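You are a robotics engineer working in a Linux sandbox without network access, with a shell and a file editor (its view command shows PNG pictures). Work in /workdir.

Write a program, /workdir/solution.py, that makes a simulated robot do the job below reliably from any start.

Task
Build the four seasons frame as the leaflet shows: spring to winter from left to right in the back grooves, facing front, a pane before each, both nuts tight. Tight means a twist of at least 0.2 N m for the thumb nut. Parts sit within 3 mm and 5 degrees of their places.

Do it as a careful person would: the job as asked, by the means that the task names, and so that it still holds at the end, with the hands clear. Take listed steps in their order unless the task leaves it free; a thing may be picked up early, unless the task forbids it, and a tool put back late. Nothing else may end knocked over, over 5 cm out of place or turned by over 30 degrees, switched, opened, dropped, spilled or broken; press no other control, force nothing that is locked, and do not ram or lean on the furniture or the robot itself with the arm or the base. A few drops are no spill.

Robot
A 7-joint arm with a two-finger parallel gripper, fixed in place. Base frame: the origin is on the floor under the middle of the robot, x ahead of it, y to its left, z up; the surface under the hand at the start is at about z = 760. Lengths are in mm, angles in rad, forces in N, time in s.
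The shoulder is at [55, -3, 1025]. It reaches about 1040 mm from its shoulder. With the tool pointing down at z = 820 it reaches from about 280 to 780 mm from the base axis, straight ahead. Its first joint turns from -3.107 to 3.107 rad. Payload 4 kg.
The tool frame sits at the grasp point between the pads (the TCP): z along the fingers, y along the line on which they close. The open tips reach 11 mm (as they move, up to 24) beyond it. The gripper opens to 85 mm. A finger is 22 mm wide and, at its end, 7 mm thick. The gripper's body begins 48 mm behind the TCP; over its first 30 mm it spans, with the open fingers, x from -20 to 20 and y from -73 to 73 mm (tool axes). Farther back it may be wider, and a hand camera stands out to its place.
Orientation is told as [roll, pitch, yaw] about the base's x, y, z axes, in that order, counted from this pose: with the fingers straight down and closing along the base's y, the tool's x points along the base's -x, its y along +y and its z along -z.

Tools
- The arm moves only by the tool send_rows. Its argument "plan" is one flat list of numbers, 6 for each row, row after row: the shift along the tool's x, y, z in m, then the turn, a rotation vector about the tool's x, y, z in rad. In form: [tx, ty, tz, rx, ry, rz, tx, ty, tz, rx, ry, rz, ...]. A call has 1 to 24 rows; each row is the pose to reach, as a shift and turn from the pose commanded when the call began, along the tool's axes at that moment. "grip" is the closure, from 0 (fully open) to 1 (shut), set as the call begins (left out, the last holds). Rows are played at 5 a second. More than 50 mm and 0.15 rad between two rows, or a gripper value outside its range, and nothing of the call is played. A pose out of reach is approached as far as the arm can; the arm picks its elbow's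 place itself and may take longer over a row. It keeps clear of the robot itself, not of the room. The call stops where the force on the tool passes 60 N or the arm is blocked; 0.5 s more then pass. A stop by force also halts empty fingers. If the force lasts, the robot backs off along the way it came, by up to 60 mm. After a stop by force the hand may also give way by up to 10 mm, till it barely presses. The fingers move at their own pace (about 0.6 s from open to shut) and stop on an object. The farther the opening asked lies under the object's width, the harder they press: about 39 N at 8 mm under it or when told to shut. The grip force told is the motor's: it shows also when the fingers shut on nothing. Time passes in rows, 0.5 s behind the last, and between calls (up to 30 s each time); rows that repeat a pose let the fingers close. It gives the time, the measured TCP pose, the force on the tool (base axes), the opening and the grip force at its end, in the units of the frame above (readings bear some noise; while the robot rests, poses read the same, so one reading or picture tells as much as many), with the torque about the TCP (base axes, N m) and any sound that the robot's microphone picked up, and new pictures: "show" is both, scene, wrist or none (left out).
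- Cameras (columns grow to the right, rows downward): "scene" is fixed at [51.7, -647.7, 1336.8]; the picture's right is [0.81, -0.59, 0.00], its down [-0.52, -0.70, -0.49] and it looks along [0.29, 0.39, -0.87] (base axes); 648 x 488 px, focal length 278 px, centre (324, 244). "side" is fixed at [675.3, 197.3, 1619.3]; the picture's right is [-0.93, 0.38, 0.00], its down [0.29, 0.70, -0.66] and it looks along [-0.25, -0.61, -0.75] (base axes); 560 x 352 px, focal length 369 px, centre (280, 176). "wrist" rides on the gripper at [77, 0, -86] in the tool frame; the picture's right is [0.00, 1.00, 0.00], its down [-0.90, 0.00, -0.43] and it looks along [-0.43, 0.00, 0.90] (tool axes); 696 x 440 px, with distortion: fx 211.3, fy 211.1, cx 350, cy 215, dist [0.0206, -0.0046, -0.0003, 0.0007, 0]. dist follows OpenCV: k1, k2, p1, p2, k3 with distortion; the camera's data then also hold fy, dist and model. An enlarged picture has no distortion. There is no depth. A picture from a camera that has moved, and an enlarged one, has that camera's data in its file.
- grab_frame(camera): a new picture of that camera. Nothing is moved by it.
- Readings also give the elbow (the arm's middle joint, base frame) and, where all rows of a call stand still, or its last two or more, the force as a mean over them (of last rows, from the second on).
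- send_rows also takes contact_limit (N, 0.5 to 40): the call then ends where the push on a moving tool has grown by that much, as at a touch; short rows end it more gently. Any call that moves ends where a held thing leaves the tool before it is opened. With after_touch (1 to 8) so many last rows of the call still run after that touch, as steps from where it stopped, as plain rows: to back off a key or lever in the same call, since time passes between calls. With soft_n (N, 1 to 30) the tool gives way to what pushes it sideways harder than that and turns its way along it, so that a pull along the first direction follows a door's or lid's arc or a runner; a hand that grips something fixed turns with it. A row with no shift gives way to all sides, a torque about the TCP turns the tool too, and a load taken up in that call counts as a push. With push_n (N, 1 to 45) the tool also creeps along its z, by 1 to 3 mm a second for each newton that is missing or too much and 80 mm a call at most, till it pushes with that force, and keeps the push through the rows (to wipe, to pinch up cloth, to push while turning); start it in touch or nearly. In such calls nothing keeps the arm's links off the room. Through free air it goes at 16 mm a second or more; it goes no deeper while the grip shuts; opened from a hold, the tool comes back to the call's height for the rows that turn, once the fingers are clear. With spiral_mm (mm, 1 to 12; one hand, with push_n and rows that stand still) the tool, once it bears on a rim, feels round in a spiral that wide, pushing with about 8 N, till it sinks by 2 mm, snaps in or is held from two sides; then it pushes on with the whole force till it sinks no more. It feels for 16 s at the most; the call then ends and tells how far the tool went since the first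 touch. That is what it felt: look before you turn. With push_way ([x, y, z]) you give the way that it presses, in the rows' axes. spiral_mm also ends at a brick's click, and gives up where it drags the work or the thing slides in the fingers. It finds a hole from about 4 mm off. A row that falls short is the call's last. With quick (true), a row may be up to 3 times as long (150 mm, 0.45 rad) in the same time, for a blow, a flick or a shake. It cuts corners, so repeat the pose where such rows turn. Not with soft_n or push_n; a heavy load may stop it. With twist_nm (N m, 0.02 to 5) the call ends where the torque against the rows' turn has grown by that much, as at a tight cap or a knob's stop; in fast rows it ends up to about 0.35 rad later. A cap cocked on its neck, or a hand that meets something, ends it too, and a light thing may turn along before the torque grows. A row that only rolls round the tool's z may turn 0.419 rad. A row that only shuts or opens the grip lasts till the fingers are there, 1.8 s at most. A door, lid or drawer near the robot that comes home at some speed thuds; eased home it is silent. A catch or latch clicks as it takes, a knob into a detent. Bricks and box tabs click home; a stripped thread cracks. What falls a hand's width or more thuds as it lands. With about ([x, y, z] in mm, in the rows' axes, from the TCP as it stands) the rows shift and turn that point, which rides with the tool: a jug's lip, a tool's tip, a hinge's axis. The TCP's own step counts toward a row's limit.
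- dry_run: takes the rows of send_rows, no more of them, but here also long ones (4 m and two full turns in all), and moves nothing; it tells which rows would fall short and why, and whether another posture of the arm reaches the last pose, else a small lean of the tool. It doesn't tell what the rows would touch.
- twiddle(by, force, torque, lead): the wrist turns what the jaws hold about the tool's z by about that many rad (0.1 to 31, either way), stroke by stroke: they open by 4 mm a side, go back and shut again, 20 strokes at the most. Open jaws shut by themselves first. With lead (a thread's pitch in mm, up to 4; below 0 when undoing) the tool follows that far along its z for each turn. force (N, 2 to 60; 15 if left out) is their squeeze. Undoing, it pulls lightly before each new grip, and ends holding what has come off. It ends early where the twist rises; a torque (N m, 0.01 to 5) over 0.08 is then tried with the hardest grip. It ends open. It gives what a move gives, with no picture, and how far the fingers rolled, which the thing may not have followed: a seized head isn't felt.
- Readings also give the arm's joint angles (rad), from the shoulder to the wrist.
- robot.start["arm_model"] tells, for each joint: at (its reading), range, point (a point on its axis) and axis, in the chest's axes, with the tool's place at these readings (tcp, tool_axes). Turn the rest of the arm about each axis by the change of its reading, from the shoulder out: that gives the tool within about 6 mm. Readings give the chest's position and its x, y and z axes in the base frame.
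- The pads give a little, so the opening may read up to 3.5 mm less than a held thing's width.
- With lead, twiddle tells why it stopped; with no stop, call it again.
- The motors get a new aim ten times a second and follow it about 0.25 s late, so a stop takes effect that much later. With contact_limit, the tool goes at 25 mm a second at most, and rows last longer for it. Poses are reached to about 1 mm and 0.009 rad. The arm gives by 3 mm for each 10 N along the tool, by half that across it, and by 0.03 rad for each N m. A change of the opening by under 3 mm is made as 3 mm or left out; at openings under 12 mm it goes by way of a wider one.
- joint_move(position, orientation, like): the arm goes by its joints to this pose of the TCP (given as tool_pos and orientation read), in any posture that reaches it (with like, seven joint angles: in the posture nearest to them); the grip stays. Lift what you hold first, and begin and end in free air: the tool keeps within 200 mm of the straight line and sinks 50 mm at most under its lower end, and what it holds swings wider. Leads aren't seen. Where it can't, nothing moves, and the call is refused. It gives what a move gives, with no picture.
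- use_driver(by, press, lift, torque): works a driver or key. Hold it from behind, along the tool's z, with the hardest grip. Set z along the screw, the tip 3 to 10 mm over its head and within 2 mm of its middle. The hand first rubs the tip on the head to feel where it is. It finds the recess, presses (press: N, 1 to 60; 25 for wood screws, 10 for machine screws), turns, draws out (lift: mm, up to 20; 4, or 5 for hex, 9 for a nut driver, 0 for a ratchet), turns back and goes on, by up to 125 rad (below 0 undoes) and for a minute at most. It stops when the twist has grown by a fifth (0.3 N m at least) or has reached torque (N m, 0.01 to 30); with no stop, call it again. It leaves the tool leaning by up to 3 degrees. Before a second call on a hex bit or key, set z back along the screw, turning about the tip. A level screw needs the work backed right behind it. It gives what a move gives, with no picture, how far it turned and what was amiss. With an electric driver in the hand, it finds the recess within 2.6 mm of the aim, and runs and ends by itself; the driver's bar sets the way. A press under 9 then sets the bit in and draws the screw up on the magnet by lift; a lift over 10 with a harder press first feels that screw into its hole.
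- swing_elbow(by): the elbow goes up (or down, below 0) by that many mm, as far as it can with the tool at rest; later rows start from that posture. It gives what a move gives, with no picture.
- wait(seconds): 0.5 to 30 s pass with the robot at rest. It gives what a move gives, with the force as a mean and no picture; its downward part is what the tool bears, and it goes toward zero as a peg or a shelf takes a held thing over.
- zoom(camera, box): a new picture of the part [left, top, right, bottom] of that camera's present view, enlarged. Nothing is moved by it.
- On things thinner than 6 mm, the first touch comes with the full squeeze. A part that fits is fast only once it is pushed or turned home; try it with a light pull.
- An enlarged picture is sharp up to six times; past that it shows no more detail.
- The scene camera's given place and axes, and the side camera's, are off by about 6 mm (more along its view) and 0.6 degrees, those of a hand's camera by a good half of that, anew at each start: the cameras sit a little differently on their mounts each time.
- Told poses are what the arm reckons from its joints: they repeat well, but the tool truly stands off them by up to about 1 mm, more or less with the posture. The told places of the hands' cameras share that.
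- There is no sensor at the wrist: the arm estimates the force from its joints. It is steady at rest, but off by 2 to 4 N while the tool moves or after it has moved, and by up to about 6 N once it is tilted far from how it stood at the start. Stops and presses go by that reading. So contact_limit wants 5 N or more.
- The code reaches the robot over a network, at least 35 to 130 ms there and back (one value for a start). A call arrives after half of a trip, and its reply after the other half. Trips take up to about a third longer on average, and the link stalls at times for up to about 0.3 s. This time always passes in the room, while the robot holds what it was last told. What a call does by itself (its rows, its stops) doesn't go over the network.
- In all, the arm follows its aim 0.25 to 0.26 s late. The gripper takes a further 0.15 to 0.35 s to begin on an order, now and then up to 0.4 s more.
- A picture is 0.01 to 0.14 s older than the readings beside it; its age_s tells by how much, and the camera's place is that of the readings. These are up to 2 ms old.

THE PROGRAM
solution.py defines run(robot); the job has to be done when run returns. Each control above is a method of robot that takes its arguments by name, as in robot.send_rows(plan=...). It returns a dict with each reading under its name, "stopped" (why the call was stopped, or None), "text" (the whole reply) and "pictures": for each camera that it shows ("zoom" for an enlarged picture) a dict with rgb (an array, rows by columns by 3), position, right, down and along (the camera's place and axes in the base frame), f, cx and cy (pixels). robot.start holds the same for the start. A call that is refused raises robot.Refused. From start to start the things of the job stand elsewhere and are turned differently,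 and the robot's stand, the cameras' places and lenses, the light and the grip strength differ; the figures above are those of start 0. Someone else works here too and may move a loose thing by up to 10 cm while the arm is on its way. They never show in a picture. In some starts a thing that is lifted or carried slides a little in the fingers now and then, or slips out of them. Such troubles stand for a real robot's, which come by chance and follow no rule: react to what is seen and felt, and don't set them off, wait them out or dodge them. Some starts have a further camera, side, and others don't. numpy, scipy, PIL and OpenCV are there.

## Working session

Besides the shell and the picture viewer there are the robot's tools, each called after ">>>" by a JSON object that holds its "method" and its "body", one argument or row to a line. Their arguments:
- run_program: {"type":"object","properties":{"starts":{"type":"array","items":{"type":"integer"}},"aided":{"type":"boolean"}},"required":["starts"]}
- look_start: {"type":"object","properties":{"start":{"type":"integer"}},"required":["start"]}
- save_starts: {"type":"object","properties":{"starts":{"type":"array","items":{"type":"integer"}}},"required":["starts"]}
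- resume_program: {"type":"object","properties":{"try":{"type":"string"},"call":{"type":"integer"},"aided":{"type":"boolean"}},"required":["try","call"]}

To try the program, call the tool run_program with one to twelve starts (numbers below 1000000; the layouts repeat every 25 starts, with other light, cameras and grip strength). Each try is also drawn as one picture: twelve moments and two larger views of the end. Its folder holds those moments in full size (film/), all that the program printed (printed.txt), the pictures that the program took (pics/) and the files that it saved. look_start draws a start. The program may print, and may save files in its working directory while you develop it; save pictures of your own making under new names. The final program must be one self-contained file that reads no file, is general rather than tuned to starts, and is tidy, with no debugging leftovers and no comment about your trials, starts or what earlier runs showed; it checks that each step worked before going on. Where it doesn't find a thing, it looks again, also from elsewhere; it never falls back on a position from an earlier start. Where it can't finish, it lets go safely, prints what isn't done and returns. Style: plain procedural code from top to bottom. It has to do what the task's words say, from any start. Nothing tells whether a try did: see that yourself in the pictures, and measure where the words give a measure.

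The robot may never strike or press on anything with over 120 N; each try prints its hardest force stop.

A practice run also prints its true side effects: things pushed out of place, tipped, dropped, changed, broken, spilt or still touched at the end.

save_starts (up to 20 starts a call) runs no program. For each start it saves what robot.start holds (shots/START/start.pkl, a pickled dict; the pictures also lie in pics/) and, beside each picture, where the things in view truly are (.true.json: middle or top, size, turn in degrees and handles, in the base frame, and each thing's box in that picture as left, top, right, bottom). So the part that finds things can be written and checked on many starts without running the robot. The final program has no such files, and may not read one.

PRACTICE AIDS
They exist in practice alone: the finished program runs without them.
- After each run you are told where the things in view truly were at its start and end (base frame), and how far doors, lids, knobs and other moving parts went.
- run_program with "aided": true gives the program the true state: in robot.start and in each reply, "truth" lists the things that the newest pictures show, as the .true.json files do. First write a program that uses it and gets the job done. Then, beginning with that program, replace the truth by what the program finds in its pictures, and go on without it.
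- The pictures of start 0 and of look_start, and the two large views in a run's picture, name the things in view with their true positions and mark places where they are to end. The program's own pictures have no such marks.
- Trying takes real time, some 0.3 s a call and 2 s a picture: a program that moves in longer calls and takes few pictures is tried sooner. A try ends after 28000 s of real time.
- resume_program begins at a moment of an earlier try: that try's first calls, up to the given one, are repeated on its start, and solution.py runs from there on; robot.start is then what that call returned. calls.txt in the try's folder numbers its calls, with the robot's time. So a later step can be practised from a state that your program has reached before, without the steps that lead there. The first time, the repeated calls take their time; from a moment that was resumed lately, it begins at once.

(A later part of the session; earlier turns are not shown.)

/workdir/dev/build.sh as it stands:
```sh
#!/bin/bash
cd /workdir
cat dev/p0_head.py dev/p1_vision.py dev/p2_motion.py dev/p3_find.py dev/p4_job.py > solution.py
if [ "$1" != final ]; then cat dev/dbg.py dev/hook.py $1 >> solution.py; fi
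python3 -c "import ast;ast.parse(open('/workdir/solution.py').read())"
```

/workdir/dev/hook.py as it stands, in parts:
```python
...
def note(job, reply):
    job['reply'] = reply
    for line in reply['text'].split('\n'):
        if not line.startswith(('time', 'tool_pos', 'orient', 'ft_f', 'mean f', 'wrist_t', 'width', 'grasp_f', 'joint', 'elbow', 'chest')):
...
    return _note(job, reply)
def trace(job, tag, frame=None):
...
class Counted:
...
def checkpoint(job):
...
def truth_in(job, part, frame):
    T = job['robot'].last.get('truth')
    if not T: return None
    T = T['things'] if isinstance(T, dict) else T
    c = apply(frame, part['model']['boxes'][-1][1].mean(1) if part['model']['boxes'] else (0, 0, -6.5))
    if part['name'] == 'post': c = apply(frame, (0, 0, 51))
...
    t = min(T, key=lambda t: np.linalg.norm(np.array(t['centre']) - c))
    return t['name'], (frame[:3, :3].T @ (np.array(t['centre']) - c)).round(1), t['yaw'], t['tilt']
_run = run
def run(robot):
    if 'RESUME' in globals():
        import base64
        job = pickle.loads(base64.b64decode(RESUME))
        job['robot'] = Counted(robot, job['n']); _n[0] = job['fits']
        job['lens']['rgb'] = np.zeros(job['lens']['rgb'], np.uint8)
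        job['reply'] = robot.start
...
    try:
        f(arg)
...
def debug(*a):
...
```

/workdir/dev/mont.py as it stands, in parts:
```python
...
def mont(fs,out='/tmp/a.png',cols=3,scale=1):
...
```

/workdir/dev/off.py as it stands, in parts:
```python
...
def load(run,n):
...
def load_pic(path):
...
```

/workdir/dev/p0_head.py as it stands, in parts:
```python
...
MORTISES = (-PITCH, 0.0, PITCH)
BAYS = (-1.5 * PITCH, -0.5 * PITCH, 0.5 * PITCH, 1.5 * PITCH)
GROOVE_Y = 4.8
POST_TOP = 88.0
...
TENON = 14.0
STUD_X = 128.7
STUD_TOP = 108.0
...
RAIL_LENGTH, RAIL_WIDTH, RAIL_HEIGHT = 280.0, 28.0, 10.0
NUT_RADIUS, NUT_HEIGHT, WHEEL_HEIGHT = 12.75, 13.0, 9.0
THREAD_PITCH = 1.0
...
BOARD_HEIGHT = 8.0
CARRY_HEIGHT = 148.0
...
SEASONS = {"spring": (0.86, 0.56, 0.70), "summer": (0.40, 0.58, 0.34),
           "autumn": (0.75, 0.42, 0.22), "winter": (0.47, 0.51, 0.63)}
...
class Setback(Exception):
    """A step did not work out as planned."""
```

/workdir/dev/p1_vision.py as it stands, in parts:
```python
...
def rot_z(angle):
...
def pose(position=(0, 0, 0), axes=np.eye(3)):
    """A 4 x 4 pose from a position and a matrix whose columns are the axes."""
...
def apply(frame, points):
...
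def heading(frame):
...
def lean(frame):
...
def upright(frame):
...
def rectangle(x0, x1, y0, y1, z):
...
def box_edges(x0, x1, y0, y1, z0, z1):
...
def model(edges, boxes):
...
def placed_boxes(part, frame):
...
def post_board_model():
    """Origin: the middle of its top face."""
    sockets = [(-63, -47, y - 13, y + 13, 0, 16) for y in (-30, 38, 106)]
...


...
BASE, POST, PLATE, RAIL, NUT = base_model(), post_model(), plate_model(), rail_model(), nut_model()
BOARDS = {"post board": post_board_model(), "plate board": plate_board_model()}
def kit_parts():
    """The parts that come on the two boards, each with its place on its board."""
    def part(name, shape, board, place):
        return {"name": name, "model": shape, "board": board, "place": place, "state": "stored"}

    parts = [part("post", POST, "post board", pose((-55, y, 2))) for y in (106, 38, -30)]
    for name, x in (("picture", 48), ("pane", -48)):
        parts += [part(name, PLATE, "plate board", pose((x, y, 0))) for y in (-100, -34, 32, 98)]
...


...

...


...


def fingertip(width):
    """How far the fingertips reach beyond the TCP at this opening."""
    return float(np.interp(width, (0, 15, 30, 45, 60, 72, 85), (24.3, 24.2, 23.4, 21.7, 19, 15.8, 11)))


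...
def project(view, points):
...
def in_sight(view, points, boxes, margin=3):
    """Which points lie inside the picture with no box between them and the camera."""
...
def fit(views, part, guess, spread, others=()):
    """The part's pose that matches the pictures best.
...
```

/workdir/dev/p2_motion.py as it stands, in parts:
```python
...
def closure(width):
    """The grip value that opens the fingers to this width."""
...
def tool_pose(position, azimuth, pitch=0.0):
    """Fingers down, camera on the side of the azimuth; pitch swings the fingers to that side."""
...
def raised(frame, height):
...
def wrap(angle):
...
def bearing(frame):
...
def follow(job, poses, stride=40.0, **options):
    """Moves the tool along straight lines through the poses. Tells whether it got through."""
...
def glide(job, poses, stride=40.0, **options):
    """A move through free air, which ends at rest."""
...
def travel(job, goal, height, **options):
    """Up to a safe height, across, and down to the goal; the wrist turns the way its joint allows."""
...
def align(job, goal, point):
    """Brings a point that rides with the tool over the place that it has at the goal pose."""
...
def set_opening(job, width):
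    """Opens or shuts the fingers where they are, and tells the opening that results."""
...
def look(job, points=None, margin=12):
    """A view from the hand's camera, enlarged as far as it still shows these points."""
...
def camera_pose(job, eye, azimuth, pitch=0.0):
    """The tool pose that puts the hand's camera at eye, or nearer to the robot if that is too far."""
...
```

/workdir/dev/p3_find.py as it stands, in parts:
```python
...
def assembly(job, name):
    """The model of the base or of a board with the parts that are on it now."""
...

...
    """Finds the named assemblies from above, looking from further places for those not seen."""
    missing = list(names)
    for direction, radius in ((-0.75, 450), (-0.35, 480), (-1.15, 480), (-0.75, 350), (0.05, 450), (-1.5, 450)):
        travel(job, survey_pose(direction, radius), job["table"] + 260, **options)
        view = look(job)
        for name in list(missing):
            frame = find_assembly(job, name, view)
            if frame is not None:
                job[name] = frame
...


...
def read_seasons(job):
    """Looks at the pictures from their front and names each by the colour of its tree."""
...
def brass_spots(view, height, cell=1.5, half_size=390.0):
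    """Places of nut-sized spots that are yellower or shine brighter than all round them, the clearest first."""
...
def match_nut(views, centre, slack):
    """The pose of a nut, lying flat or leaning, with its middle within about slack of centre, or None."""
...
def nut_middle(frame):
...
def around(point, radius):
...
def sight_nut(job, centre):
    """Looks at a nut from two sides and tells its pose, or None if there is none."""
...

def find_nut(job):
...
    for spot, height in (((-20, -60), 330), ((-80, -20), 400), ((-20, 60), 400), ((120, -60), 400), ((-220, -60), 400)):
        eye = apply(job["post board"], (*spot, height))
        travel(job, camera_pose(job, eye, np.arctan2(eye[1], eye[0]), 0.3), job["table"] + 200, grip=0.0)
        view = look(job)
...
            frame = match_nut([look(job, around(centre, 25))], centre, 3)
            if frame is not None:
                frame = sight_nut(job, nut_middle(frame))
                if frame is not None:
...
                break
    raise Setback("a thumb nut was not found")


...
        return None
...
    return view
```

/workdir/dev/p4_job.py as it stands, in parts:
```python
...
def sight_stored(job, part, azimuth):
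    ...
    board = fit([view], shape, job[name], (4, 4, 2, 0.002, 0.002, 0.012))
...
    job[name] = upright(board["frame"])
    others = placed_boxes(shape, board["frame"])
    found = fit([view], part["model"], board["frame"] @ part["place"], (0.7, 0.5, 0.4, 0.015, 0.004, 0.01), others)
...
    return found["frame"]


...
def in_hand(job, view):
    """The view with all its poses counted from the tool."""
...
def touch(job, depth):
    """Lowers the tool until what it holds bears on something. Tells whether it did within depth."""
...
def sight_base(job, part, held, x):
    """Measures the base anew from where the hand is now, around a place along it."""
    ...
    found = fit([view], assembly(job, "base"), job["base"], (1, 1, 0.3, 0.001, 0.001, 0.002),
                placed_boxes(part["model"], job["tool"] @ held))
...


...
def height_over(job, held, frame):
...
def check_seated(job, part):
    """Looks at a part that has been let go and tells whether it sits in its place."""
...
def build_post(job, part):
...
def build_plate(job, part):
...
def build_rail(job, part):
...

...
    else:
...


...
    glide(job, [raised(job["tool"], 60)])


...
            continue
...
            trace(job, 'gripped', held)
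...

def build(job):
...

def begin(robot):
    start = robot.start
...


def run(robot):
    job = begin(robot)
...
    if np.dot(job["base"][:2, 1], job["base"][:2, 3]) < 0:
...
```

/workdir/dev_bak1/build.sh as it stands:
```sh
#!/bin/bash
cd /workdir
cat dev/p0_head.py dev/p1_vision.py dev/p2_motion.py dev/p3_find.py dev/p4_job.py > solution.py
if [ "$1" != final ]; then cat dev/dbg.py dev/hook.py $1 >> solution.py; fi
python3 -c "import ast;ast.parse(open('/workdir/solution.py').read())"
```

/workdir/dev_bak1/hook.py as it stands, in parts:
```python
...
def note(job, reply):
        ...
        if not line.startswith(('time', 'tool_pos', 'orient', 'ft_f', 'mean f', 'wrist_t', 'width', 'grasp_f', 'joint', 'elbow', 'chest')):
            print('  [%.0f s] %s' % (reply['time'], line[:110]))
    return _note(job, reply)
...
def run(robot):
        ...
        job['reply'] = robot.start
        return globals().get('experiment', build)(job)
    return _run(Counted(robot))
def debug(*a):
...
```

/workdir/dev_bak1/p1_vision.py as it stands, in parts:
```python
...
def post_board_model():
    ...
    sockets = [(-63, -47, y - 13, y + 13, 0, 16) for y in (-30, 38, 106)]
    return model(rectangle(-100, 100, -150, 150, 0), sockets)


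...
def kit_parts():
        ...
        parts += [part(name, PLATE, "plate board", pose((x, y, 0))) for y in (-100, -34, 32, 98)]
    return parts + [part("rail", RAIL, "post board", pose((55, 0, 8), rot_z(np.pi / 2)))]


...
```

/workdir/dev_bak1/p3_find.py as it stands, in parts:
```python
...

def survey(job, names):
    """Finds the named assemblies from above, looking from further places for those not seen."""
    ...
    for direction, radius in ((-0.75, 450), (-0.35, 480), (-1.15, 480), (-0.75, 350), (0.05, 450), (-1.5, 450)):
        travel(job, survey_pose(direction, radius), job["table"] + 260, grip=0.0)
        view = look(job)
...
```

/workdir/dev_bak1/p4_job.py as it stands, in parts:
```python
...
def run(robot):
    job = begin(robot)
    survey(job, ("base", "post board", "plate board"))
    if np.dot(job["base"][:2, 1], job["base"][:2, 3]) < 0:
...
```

```bash
cd /workdir && cp -r dev /workdir/dev_bak1 && python3 - <<'EOF'
import re
def sub(path, old, new):
    s=open(path).read(); assert s.count(old)==1,(path,old,s.count(old)); open(path,'w').write(s.replace(old,new))

sub('dev/p0_head.py','THREAD_PITCH = 1.0\n','THREAD_PITCH = 1.0\nNUT_GRIP = 8.5\nRUN_DOWN_TORQUE, FINAL_TORQUE = 0.3, 0.45\n')
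sub('dev/p1_vision.py','''    return parts + [part("rail", RAIL, "post board", pose((55, 0, 8), rot_z(np.pi / 2)))]
''','''    parts.append(part("rail", RAIL, "post board", pose((55, 0, 8), rot_z(np.pi / 2))))
    return parts + [part("nut", NUT, None, None) for _ in range(2)]
''')
sub('dev/p1_vision.py','''def fingertip(width):''','''def hand_points(width):
    """Points on the fingers, the gripper's body and its camera at this opening, in the tool's frame."""
    half, tip = width / 2, fingertip(width)
    rims = ((11, half, tip), (11, half + 7, tip), (12, half + 14, tip - 14), (16, half + 30, tip - 35), (21, 73, -48))
    points = [(depth * k, side * y, z) for depth, y, z in rims for side in (-1, 1) for k in np.linspace(-1, 1, 5)]
    return np.array(points + [(x, y, -68) for x in (45, 70, 100) for y in range(-50, 51, 20)])


def clearance(points, boxes):
    """The least distance between some points and some boxes."""
    gaps = [np.inf]
    for frame, limits in boxes:
        local = apply(inv(frame), points)
        outside = np.maximum(limits[:, 0] - local, local - limits[:, 1])
        gaps.append(np.min(np.linalg.norm(np.maximum(outside, 0), axis=1) + np.minimum(outside.max(1), 0)))
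    return min(gaps)


def fingertip(width):''')
sub('dev/p1_vision.py','''    return model(rectangle(-100, 100, -150, 150, 0), sockets)''','''    rests = [(35, 75, y - 8, y + 8, 0, 8) for y in (-90, 90)]
    return model(rectangle(-100, 100, -150, 150, 0), sockets + rests + [(-100, 100, -150, 150, -BOARD_HEIGHT, 0)])''')

sub('dev/p3_find.py','''def survey(job, names):''','''def survey(job, names, **options):''')
sub('dev/p3_find.py','''job["table"] + 260, grip=0.0)''','''job["table"] + 260, **options)''')
s=open('dev/p3_find.py').read()
i=s.index('def find_nut(job):')
s=s[:i]+'''def find_nut(job):
    """The pose of a loose nut, and the places of other spots that may be nuts."""
    frame_boxes = placed_boxes(assembly(job, "base"), job["base"])
    frame_boxes = [(frame, limits + (-6, 6)) for frame, limits in frame_boxes]
    for spot, height in (((-20, -60), 330), ((-80, -20), 400), ((-20, 60), 400), ((120, -60), 400), ((-220, -60), 400)):
        eye = apply(job["post board"], (*spot, height))
        travel(job, camera_pose(job, eye, np.arctan2(eye[1], eye[0]), 0.3), job["table"] + 200, grip=0.0)
        view = look(job)
        spots = [s for s in brass_spots(view, job["table"] + 13) if in_sight(view, s, frame_boxes)]
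        for centre in spots:
            frame = match_nut([look(job, around(centre, 25))], centre, 3)
            if frame is not None:
                frame = sight_nut(job, nut_middle(frame))
                if frame is not None:
                    return frame, [s for s in spots if s is not centre]
                break
    raise Setback("a thumb nut was not found")


def sight_assembly(job, name, points, spread, others=()):
    """Measures the base or a board anew around some points. Tells whether it is still about there."""
    view = look(job, points, 20)
    found = fit([view], assembly(job, name), job[name], spread, others)
    if found["quality"] < 0.3 or found["count"] < 20:
        return None
    job[name] = upright(found["frame"])
    return view
'''
open('dev/p3_find.py','w').write(s)

s=open('dev/p4_job.py').read()
i=s.index('def build(job):'); j=s.index('def begin(robot):')
s=s[:i]+'''def nut_grasp(job, nut, spots):
    """The upright tool pose on a nut's wheel that leaves the hand the most room."""
    obstacles = [box for name in ("base", *BOARDS) for box in placed_boxes(assembly(job, name), job[name])]
    obstacles += [box for spot in spots for box in placed_boxes(NUT, pose((*spot[:2], job["table"] + 21)))]
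    point = apply(nut, (0, 0, -WHEEL_HEIGHT / 2)) + (0, 0, WHEEL_HEIGHT / 2 - NUT_GRIP)
    if lean(nut) > 0.3:
        point[2] = max(point[2], job["table"] + BOARD_HEIGHT + 0.5)
        turns = [np.clip(wrap(np.arctan2(nut[1, 2], nut[0, 2]) - bearing(nut)), -2.85, 2.85)]
    else:
        turns = np.radians(sorted(range(-160, 161, 10), key=abs))
    tools = [tool_pose(point, bearing(nut) + turn) @ pose((0, 0, -fingertip(25))) for turn in turns]
    return max(tools, key=lambda tool: round(min(clearance(apply(raised(tool, 1), hand_points(38)), obstacles), 5)))


def lay_flat(job, held, spots):
    """Sets a nut that was gripped at a slant down on a free part of the post board."""
    places = [apply(job["post board"], (-5, y, NUT_HEIGHT + 1.5)) for y in (-50, -10, 30)]
    place = max(places, key=lambda p: min([np.linalg.norm((p - s)[:2]) for s in spots] + [70]))
    slant = np.arccos(np.clip(-held[2, 2], -1, 1))
    tool = tool_pose((0, 0, 0), np.arctan2(place[1], place[0]), min(slant, 0.7))
    tool[:3, 3] = place - apply(tool @ held, (0, 0, 0))
    travel(job, raised(tool, 15), tool[2, 3] + CARRY_HEIGHT)
    follow(job, [tool, tool], 3, contact_limit=8)
    set_opening(job, 40)
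    glide(job, [raised(job["tool"], 60)])


def take_nut(job):
    """Grips a loose nut squarely by its wheel, and tells its pose in the tool's frame."""
    for _ in range(5):
        nut, spots = find_nut(job)
        grasp = nut_grasp(job, nut, spots)
        travel(job, raised(grasp, 30), job["table"] + 170, grip=closure(38))
        view = look(job, around(nut_middle(nut), 25))
        if fit([view], NUT, nut, (1, 1, 0.5, 0.01, 0.01, 0))["quality"] < 0.3:
            continue
        if follow(job, [grasp, grasp], 10, contact_limit=10) and abs(set_opening(job, 0) - 2 * NUT_RADIUS) < 2.5:
            held = inv(job["tool"]) @ nut
            trace(job, 'gripped', held)
            if lean(nut) < 0.3:
                return pose((held[0, 3], 0, held[2, 3]), np.diag([1.0, -1, -1]))
            lay_flat(job, held, spots)
        else:
            set_opening(job, 38)
            glide(job, [raised(job["tool"], 40)])
    raise Setback("a thumb nut could not be gripped")


def nut_height(job, stud):
    """How far the top of the nut on a stud lies above the stud's top, or None if no nut is seen there."""
    view = look(job, around(stud[:3, 3], 28))
    found = fit([view], NUT, raised(stud, 6), (0.4, 0.4, 4, 0.005, 0.005, 0))
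    return found["frame"][2, 3] - stud[2, 3] if found["quality"] > 0.3 else None


def screw_down(job, stud):
    """Turns the nut in the fingers down its stud until it is tight. Tells whether it is."""
    seat = POST_TOP + RAIL_HEIGHT + NUT_HEIGHT - STUD_TOP

    def twiddle(angle, torque):
        reply = note(job, job["robot"].twiddle(by=angle, lead=THREAD_PITCH, torque=torque))
        job["aim"] = job["tool"]
        return reply

    def centred(height):
        return tool_pose(apply(stud, (0, 0, height + fingertip(25) - NUT_GRIP)), heading(job["tool"]))

    reply = twiddle(6.0, RUN_DOWN_TORQUE)
    for _ in range(7):
        glide(job, [raised(job["aim"], 24)], 15, grip=closure(44))
        height = nut_height(job, stud)
        debug('nut height', height, reply["stopped"])
        if height is None:
            return False
        glide(job, [centred(height + 8)], 15, grip=closure(36))
        align(job, centred(height), (0, 0, fingertip(25)))
        if reply["stopped"] and height < seat + 1.2:
            twiddle(1.0, FINAL_TORQUE)
            return True
        reply = twiddle(31.0, RUN_DOWN_TORQUE)
    return False


def build_nut(job, part):
    held = take_nut(job)
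    x = part["seat"][0, 3]
    for _ in range(4):
        hover = job["base"] @ pose((x, 0, STUD_TOP + NUT_HEIGHT + 32)) @ inv(held)
        travel(job, hover, hover[2, 3] + 10)
        view = look(job, around(apply(job["tool"] @ held, (0, 0, 0)), 20))
        held = fit([in_hand(job, view)], NUT, held, (2, 0.5, 0.7, 0.01, 0.05, 0))["frame"]
        stud = sight_base(job, part, held, x - 20) @ pose((x, 0, STUD_TOP))
        align(job, raised(stud, NUT_HEIGHT + 4) @ inv(held), held[:3, 3])
        trace(job, 'aligned', inv(stud) @ job['tool'] @ held)
        touch(job, 14)
        trace(job, 'touched', inv(stud) @ job['tool'] @ held)
        if height_over(job, held, stud) < NUT_HEIGHT - 2:
            break
    else:
        raise Setback("a thumb nut did not go onto its stud")
    if not screw_down(job, stud):
        raise Setback("a thumb nut did not get tight")
    glide(job, [raised(job["tool"], 50)], grip=closure(44))
    part["state"] = "built"
    check_seated(job, part)


def build(job):
    posts, pictures, panes, rails, nuts = ([p for p in job["parts"] if p["name"] == name]
                                           for name in ("post", "picture", "pane", "rail", "nut"))
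    for part, x in zip(posts, MORTISES):
        if part["state"] == "stored":
            part["seat"] = pose((x, 0, -TENON))
            build_post(job, part)
            checkpoint(job)
    if "season" not in pictures[0]:
        read_seasons(job)
        checkpoint(job)
    for season, x in zip(SEASONS, BAYS):
        part = next(p for p in pictures if p["season"] == season)
        if part["state"] == "stored":
            part["seat"] = pose((x, GROOVE_Y, 0))
            build_plate(job, part)
            checkpoint(job)
    for part, x in zip(panes, BAYS[::-1]):
        if part["state"] == "stored":
            part["seat"] = pose((x, -GROOVE_Y, 0))
            build_plate(job, part)
            checkpoint(job)
    part = rails[0]
    if part["state"] == "stored":
        part["seat"] = pose((0, 0, POST_TOP))
        build_rail(job, part)
        checkpoint(job)
    for part, x in zip(nuts, (STUD_X, -STUD_X)):
        if part["state"] == "stored":
            part["seat"] = pose((x, 0, POST_TOP + RAIL_HEIGHT + NUT_HEIGHT))
            build_nut(job, part)
            checkpoint(job)


'''+s[j:]
s=s.replace('''survey(job, ("base", "post board", "plate board"))''','''survey(job, ("base", "post board", "plate board"), grip=0.0)''')
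s=s.replace('''                placed_boxes(part["model"], job["tool"] @ held))
    return found["frame"]''','''                placed_boxes(part["model"], job["tool"] @ held))
    if found["quality"] < 0.3:
        raise Setback("the base is not where it was")
    job["base"] = upright(found["frame"])
    return job["base"]''')
s=s.replace('''    job[name] = upright(board["frame"])
    others''','''    if board["quality"] < 0.3:
        raise Setback("the %s is not where it was" % name)
    job[name] = upright(board["frame"])
    others''')
s=s.replace('''0.015, 0.004, 0.01), others)
    return''','''0.015, 0.004, 0.01), others)
    if found["quality"] < 0.3:
        raise Setback("a %s is not on its board" % part["name"])
    return''')
open('dev/p4_job.py','w').write(s)

s=open('dev/hook.py').read()
s=s.replace('''        return globals().get('experiment', build)(job)
    return _run(Counted(robot))''','''        return guarded(globals().get('experiment', build), job, job['robot'])
    c = Counted(robot)
    return guarded(_run, c, c)
def guarded(f, arg, c):
    try:
        f(arg)
        print('ALL DONE')
    except Setback as e:
        import traceback
        print('SETBACK at call', c.n, e, [fr.name for fr in traceback.extract_tb(e.__traceback__)])
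        for cam in ('wrist', 'scene'):
            r = c.grab_frame(camera=cam)''')
s=s.replace('''print('  [%.0f s] %s' % (reply['time'], line[:110]))''','''print('  [%.0f s, call %d] %s' % (reply['time'], getattr(job['robot'], 'n', 0), line[:140]))''')
s=s.replace('''    t = min(T, key=lambda t: np.linalg.norm(np.array(t['centre']) - c))''','''    if part['name'] == 'nut': c = nut_middle(frame)
    t = min(T, key=lambda t: np.linalg.norm(np.array(t['centre']) - c))''')
open('dev/hook.py','w').write(s)
EOF
bash dev/build.sh && python3 - <<'EOF'
exec(open('/workdir/dev/off.py').read())
d=load('013',76); v=d['views'][0]
import pickle
job=pickle.load(open('/workdir/runs/013_start2/state_336.pkl','rb'))
print(in_sight(v,np.array([199,-428,775.]),[]))
import glob
fs=sorted(glob.glob('/workdir/runs/013_start2/pics/*zoom*.png')); print(fs[:3])
v=load_pic(fs[0]); v['frame']=v['frame']@job['correction']
m=BOARDS['post board']; im=v['rgb'].copy()
for f,l in placed_boxes(m,job['post board']):
    for a,b in apply(f,np.array(box_edges(*l.ravel()))):
        p=project(v,np.array([a,b])); cv2.line(im,tuple(np.rint(p[0]*16).astype(int)),tuple(np.rint(p[1]*16).astype(int)),(255,0,0),1,cv2.LINE_AA,4)
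c=project(v,job['post board'][:3,3]).astype(int)
sl=(slice(max(0,c[1]-130),c[1]+130),slice(max(0,c[0]-130),c[0]+130))
mont([v['rgb'][sl],im[sl]],'/tmp/a.png',2,2.5)
EOF
```

```text
True
['/workdir/runs/013_start2/pics/352_zoom.png', '/workdir/runs/013_start2/pics/355_zoom.png', '/workdir/runs/013_start2/pics/356_zoom.png']
```

View /tmp/a.png

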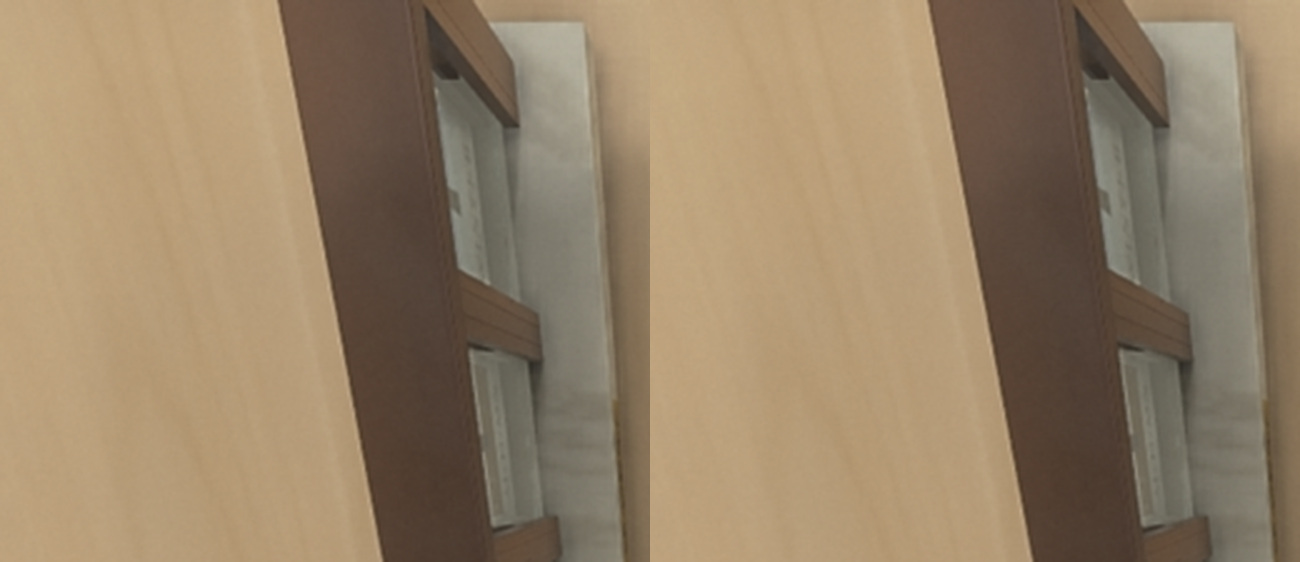

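```bash
cd /workdir && ls runs/013_start2/pics | tr '\n' ' '; python3 - <<'EOF'
exec(open('/workdir/dev/off.py').read())
import pickle
job=pickle.load(open('/workdir/runs/013_start2/state_336.pkl','rb'))
v=load('011',4)['views'][0]; v['frame']=v['frame']@job['correction']
m=BOARDS['post board']; im=v['rgb'].copy()
for f,l in placed_boxes(m,job['post board']):
    for a,b in apply(f,np.array(box_edges(*l.ravel()))):
        p=project(v,np.array([a,b])); cv2.line(im,tuple(np.rint(p[0]*16).astype(int)),tuple(np.rint(p[1]*16).astype(int)),(255,0,0),1,cv2.LINE_AA,4)
mont([v['rgb'],im],'/tmp/a.png',2,1)
EOF
```

```text
352_zoom.json 352_zoom.png 355_zoom.json 355_zoom.png 356_zoom.json 356_zoom.png 358_zoom.json 358_zoom.png 360_zoom.json 360_zoom.png 365_zoom.json 365_zoom.png 366_zoom.json 366_zoom.png 370_scene.json 370_scene.png 373_scene.json 373_scene.png 376_scene.json 376_scene.png 379_scene.json 379_scene.png 381_scene.json 381_scene.png 383_zoom.json 383_zoom.png 385_zoom.json 385_zoom.png 386_zoom.json 386_zoom.png 388_zoom.json 388_zoom.png 390_zoom.json 390_zoom.png 395_zoom.json 395_zoom.png 396_zoom.json 396_zoom.png 402_scene.json 402_scene.png 404_scene.json 404_scene.png 407_scene.json 407_scene.png 410_scene.json 410_scene.png 412_scene.json 412_scene.png 414_zoom.json 414_zoom.png 
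```

View /tmp/a.png

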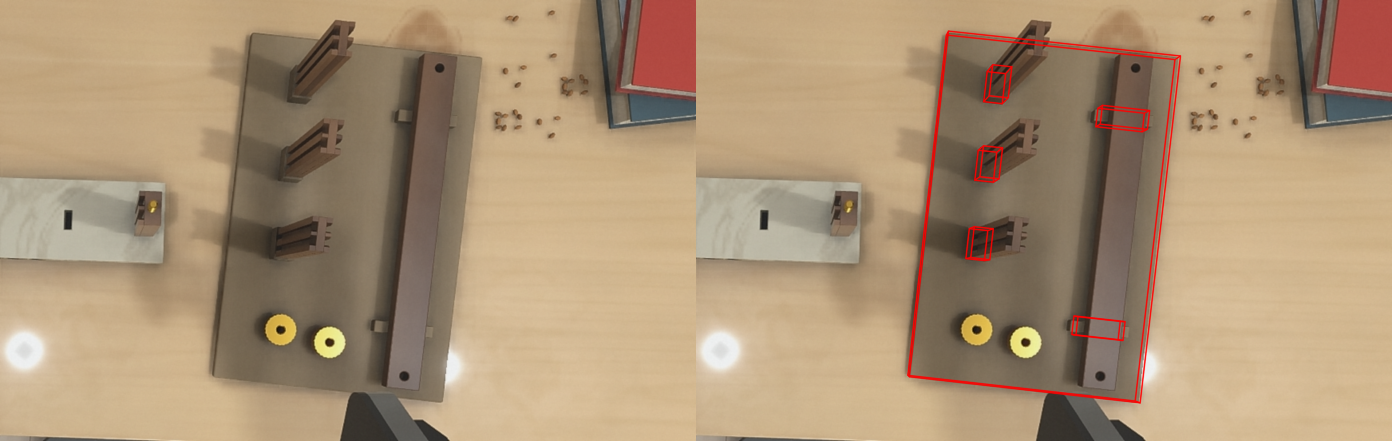

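```bash
cd /workdir && sed -i 's/rests = \[(35, 75, y - 8, y + 8, 0, 8)/rests = [(31, 79, y - 5, y + 5, 0, 8)/' dev/p1_vision.py && bash dev/build.sh && df -h /workdir | tail -1
cat > dev/summ.sh <<'EOF'
#!/bin/bash
# short summary of runs with this number
for d in /workdir/runs/$1_*; do echo "== $(basename $d): $(grep checkpoint $d/printed.txt | tail -1)"; grep -E "SETBACK|ALL DONE|Traceback|Error|left the tool|blocked|not done|Not done|^ *!" $d/printed.txt | cut -c1-220 | head -${2:-8}; done
EOF
chmod +x dev/summ.sh
```

```text
/dev/vda        252G  1.9G   80G   3% /
```

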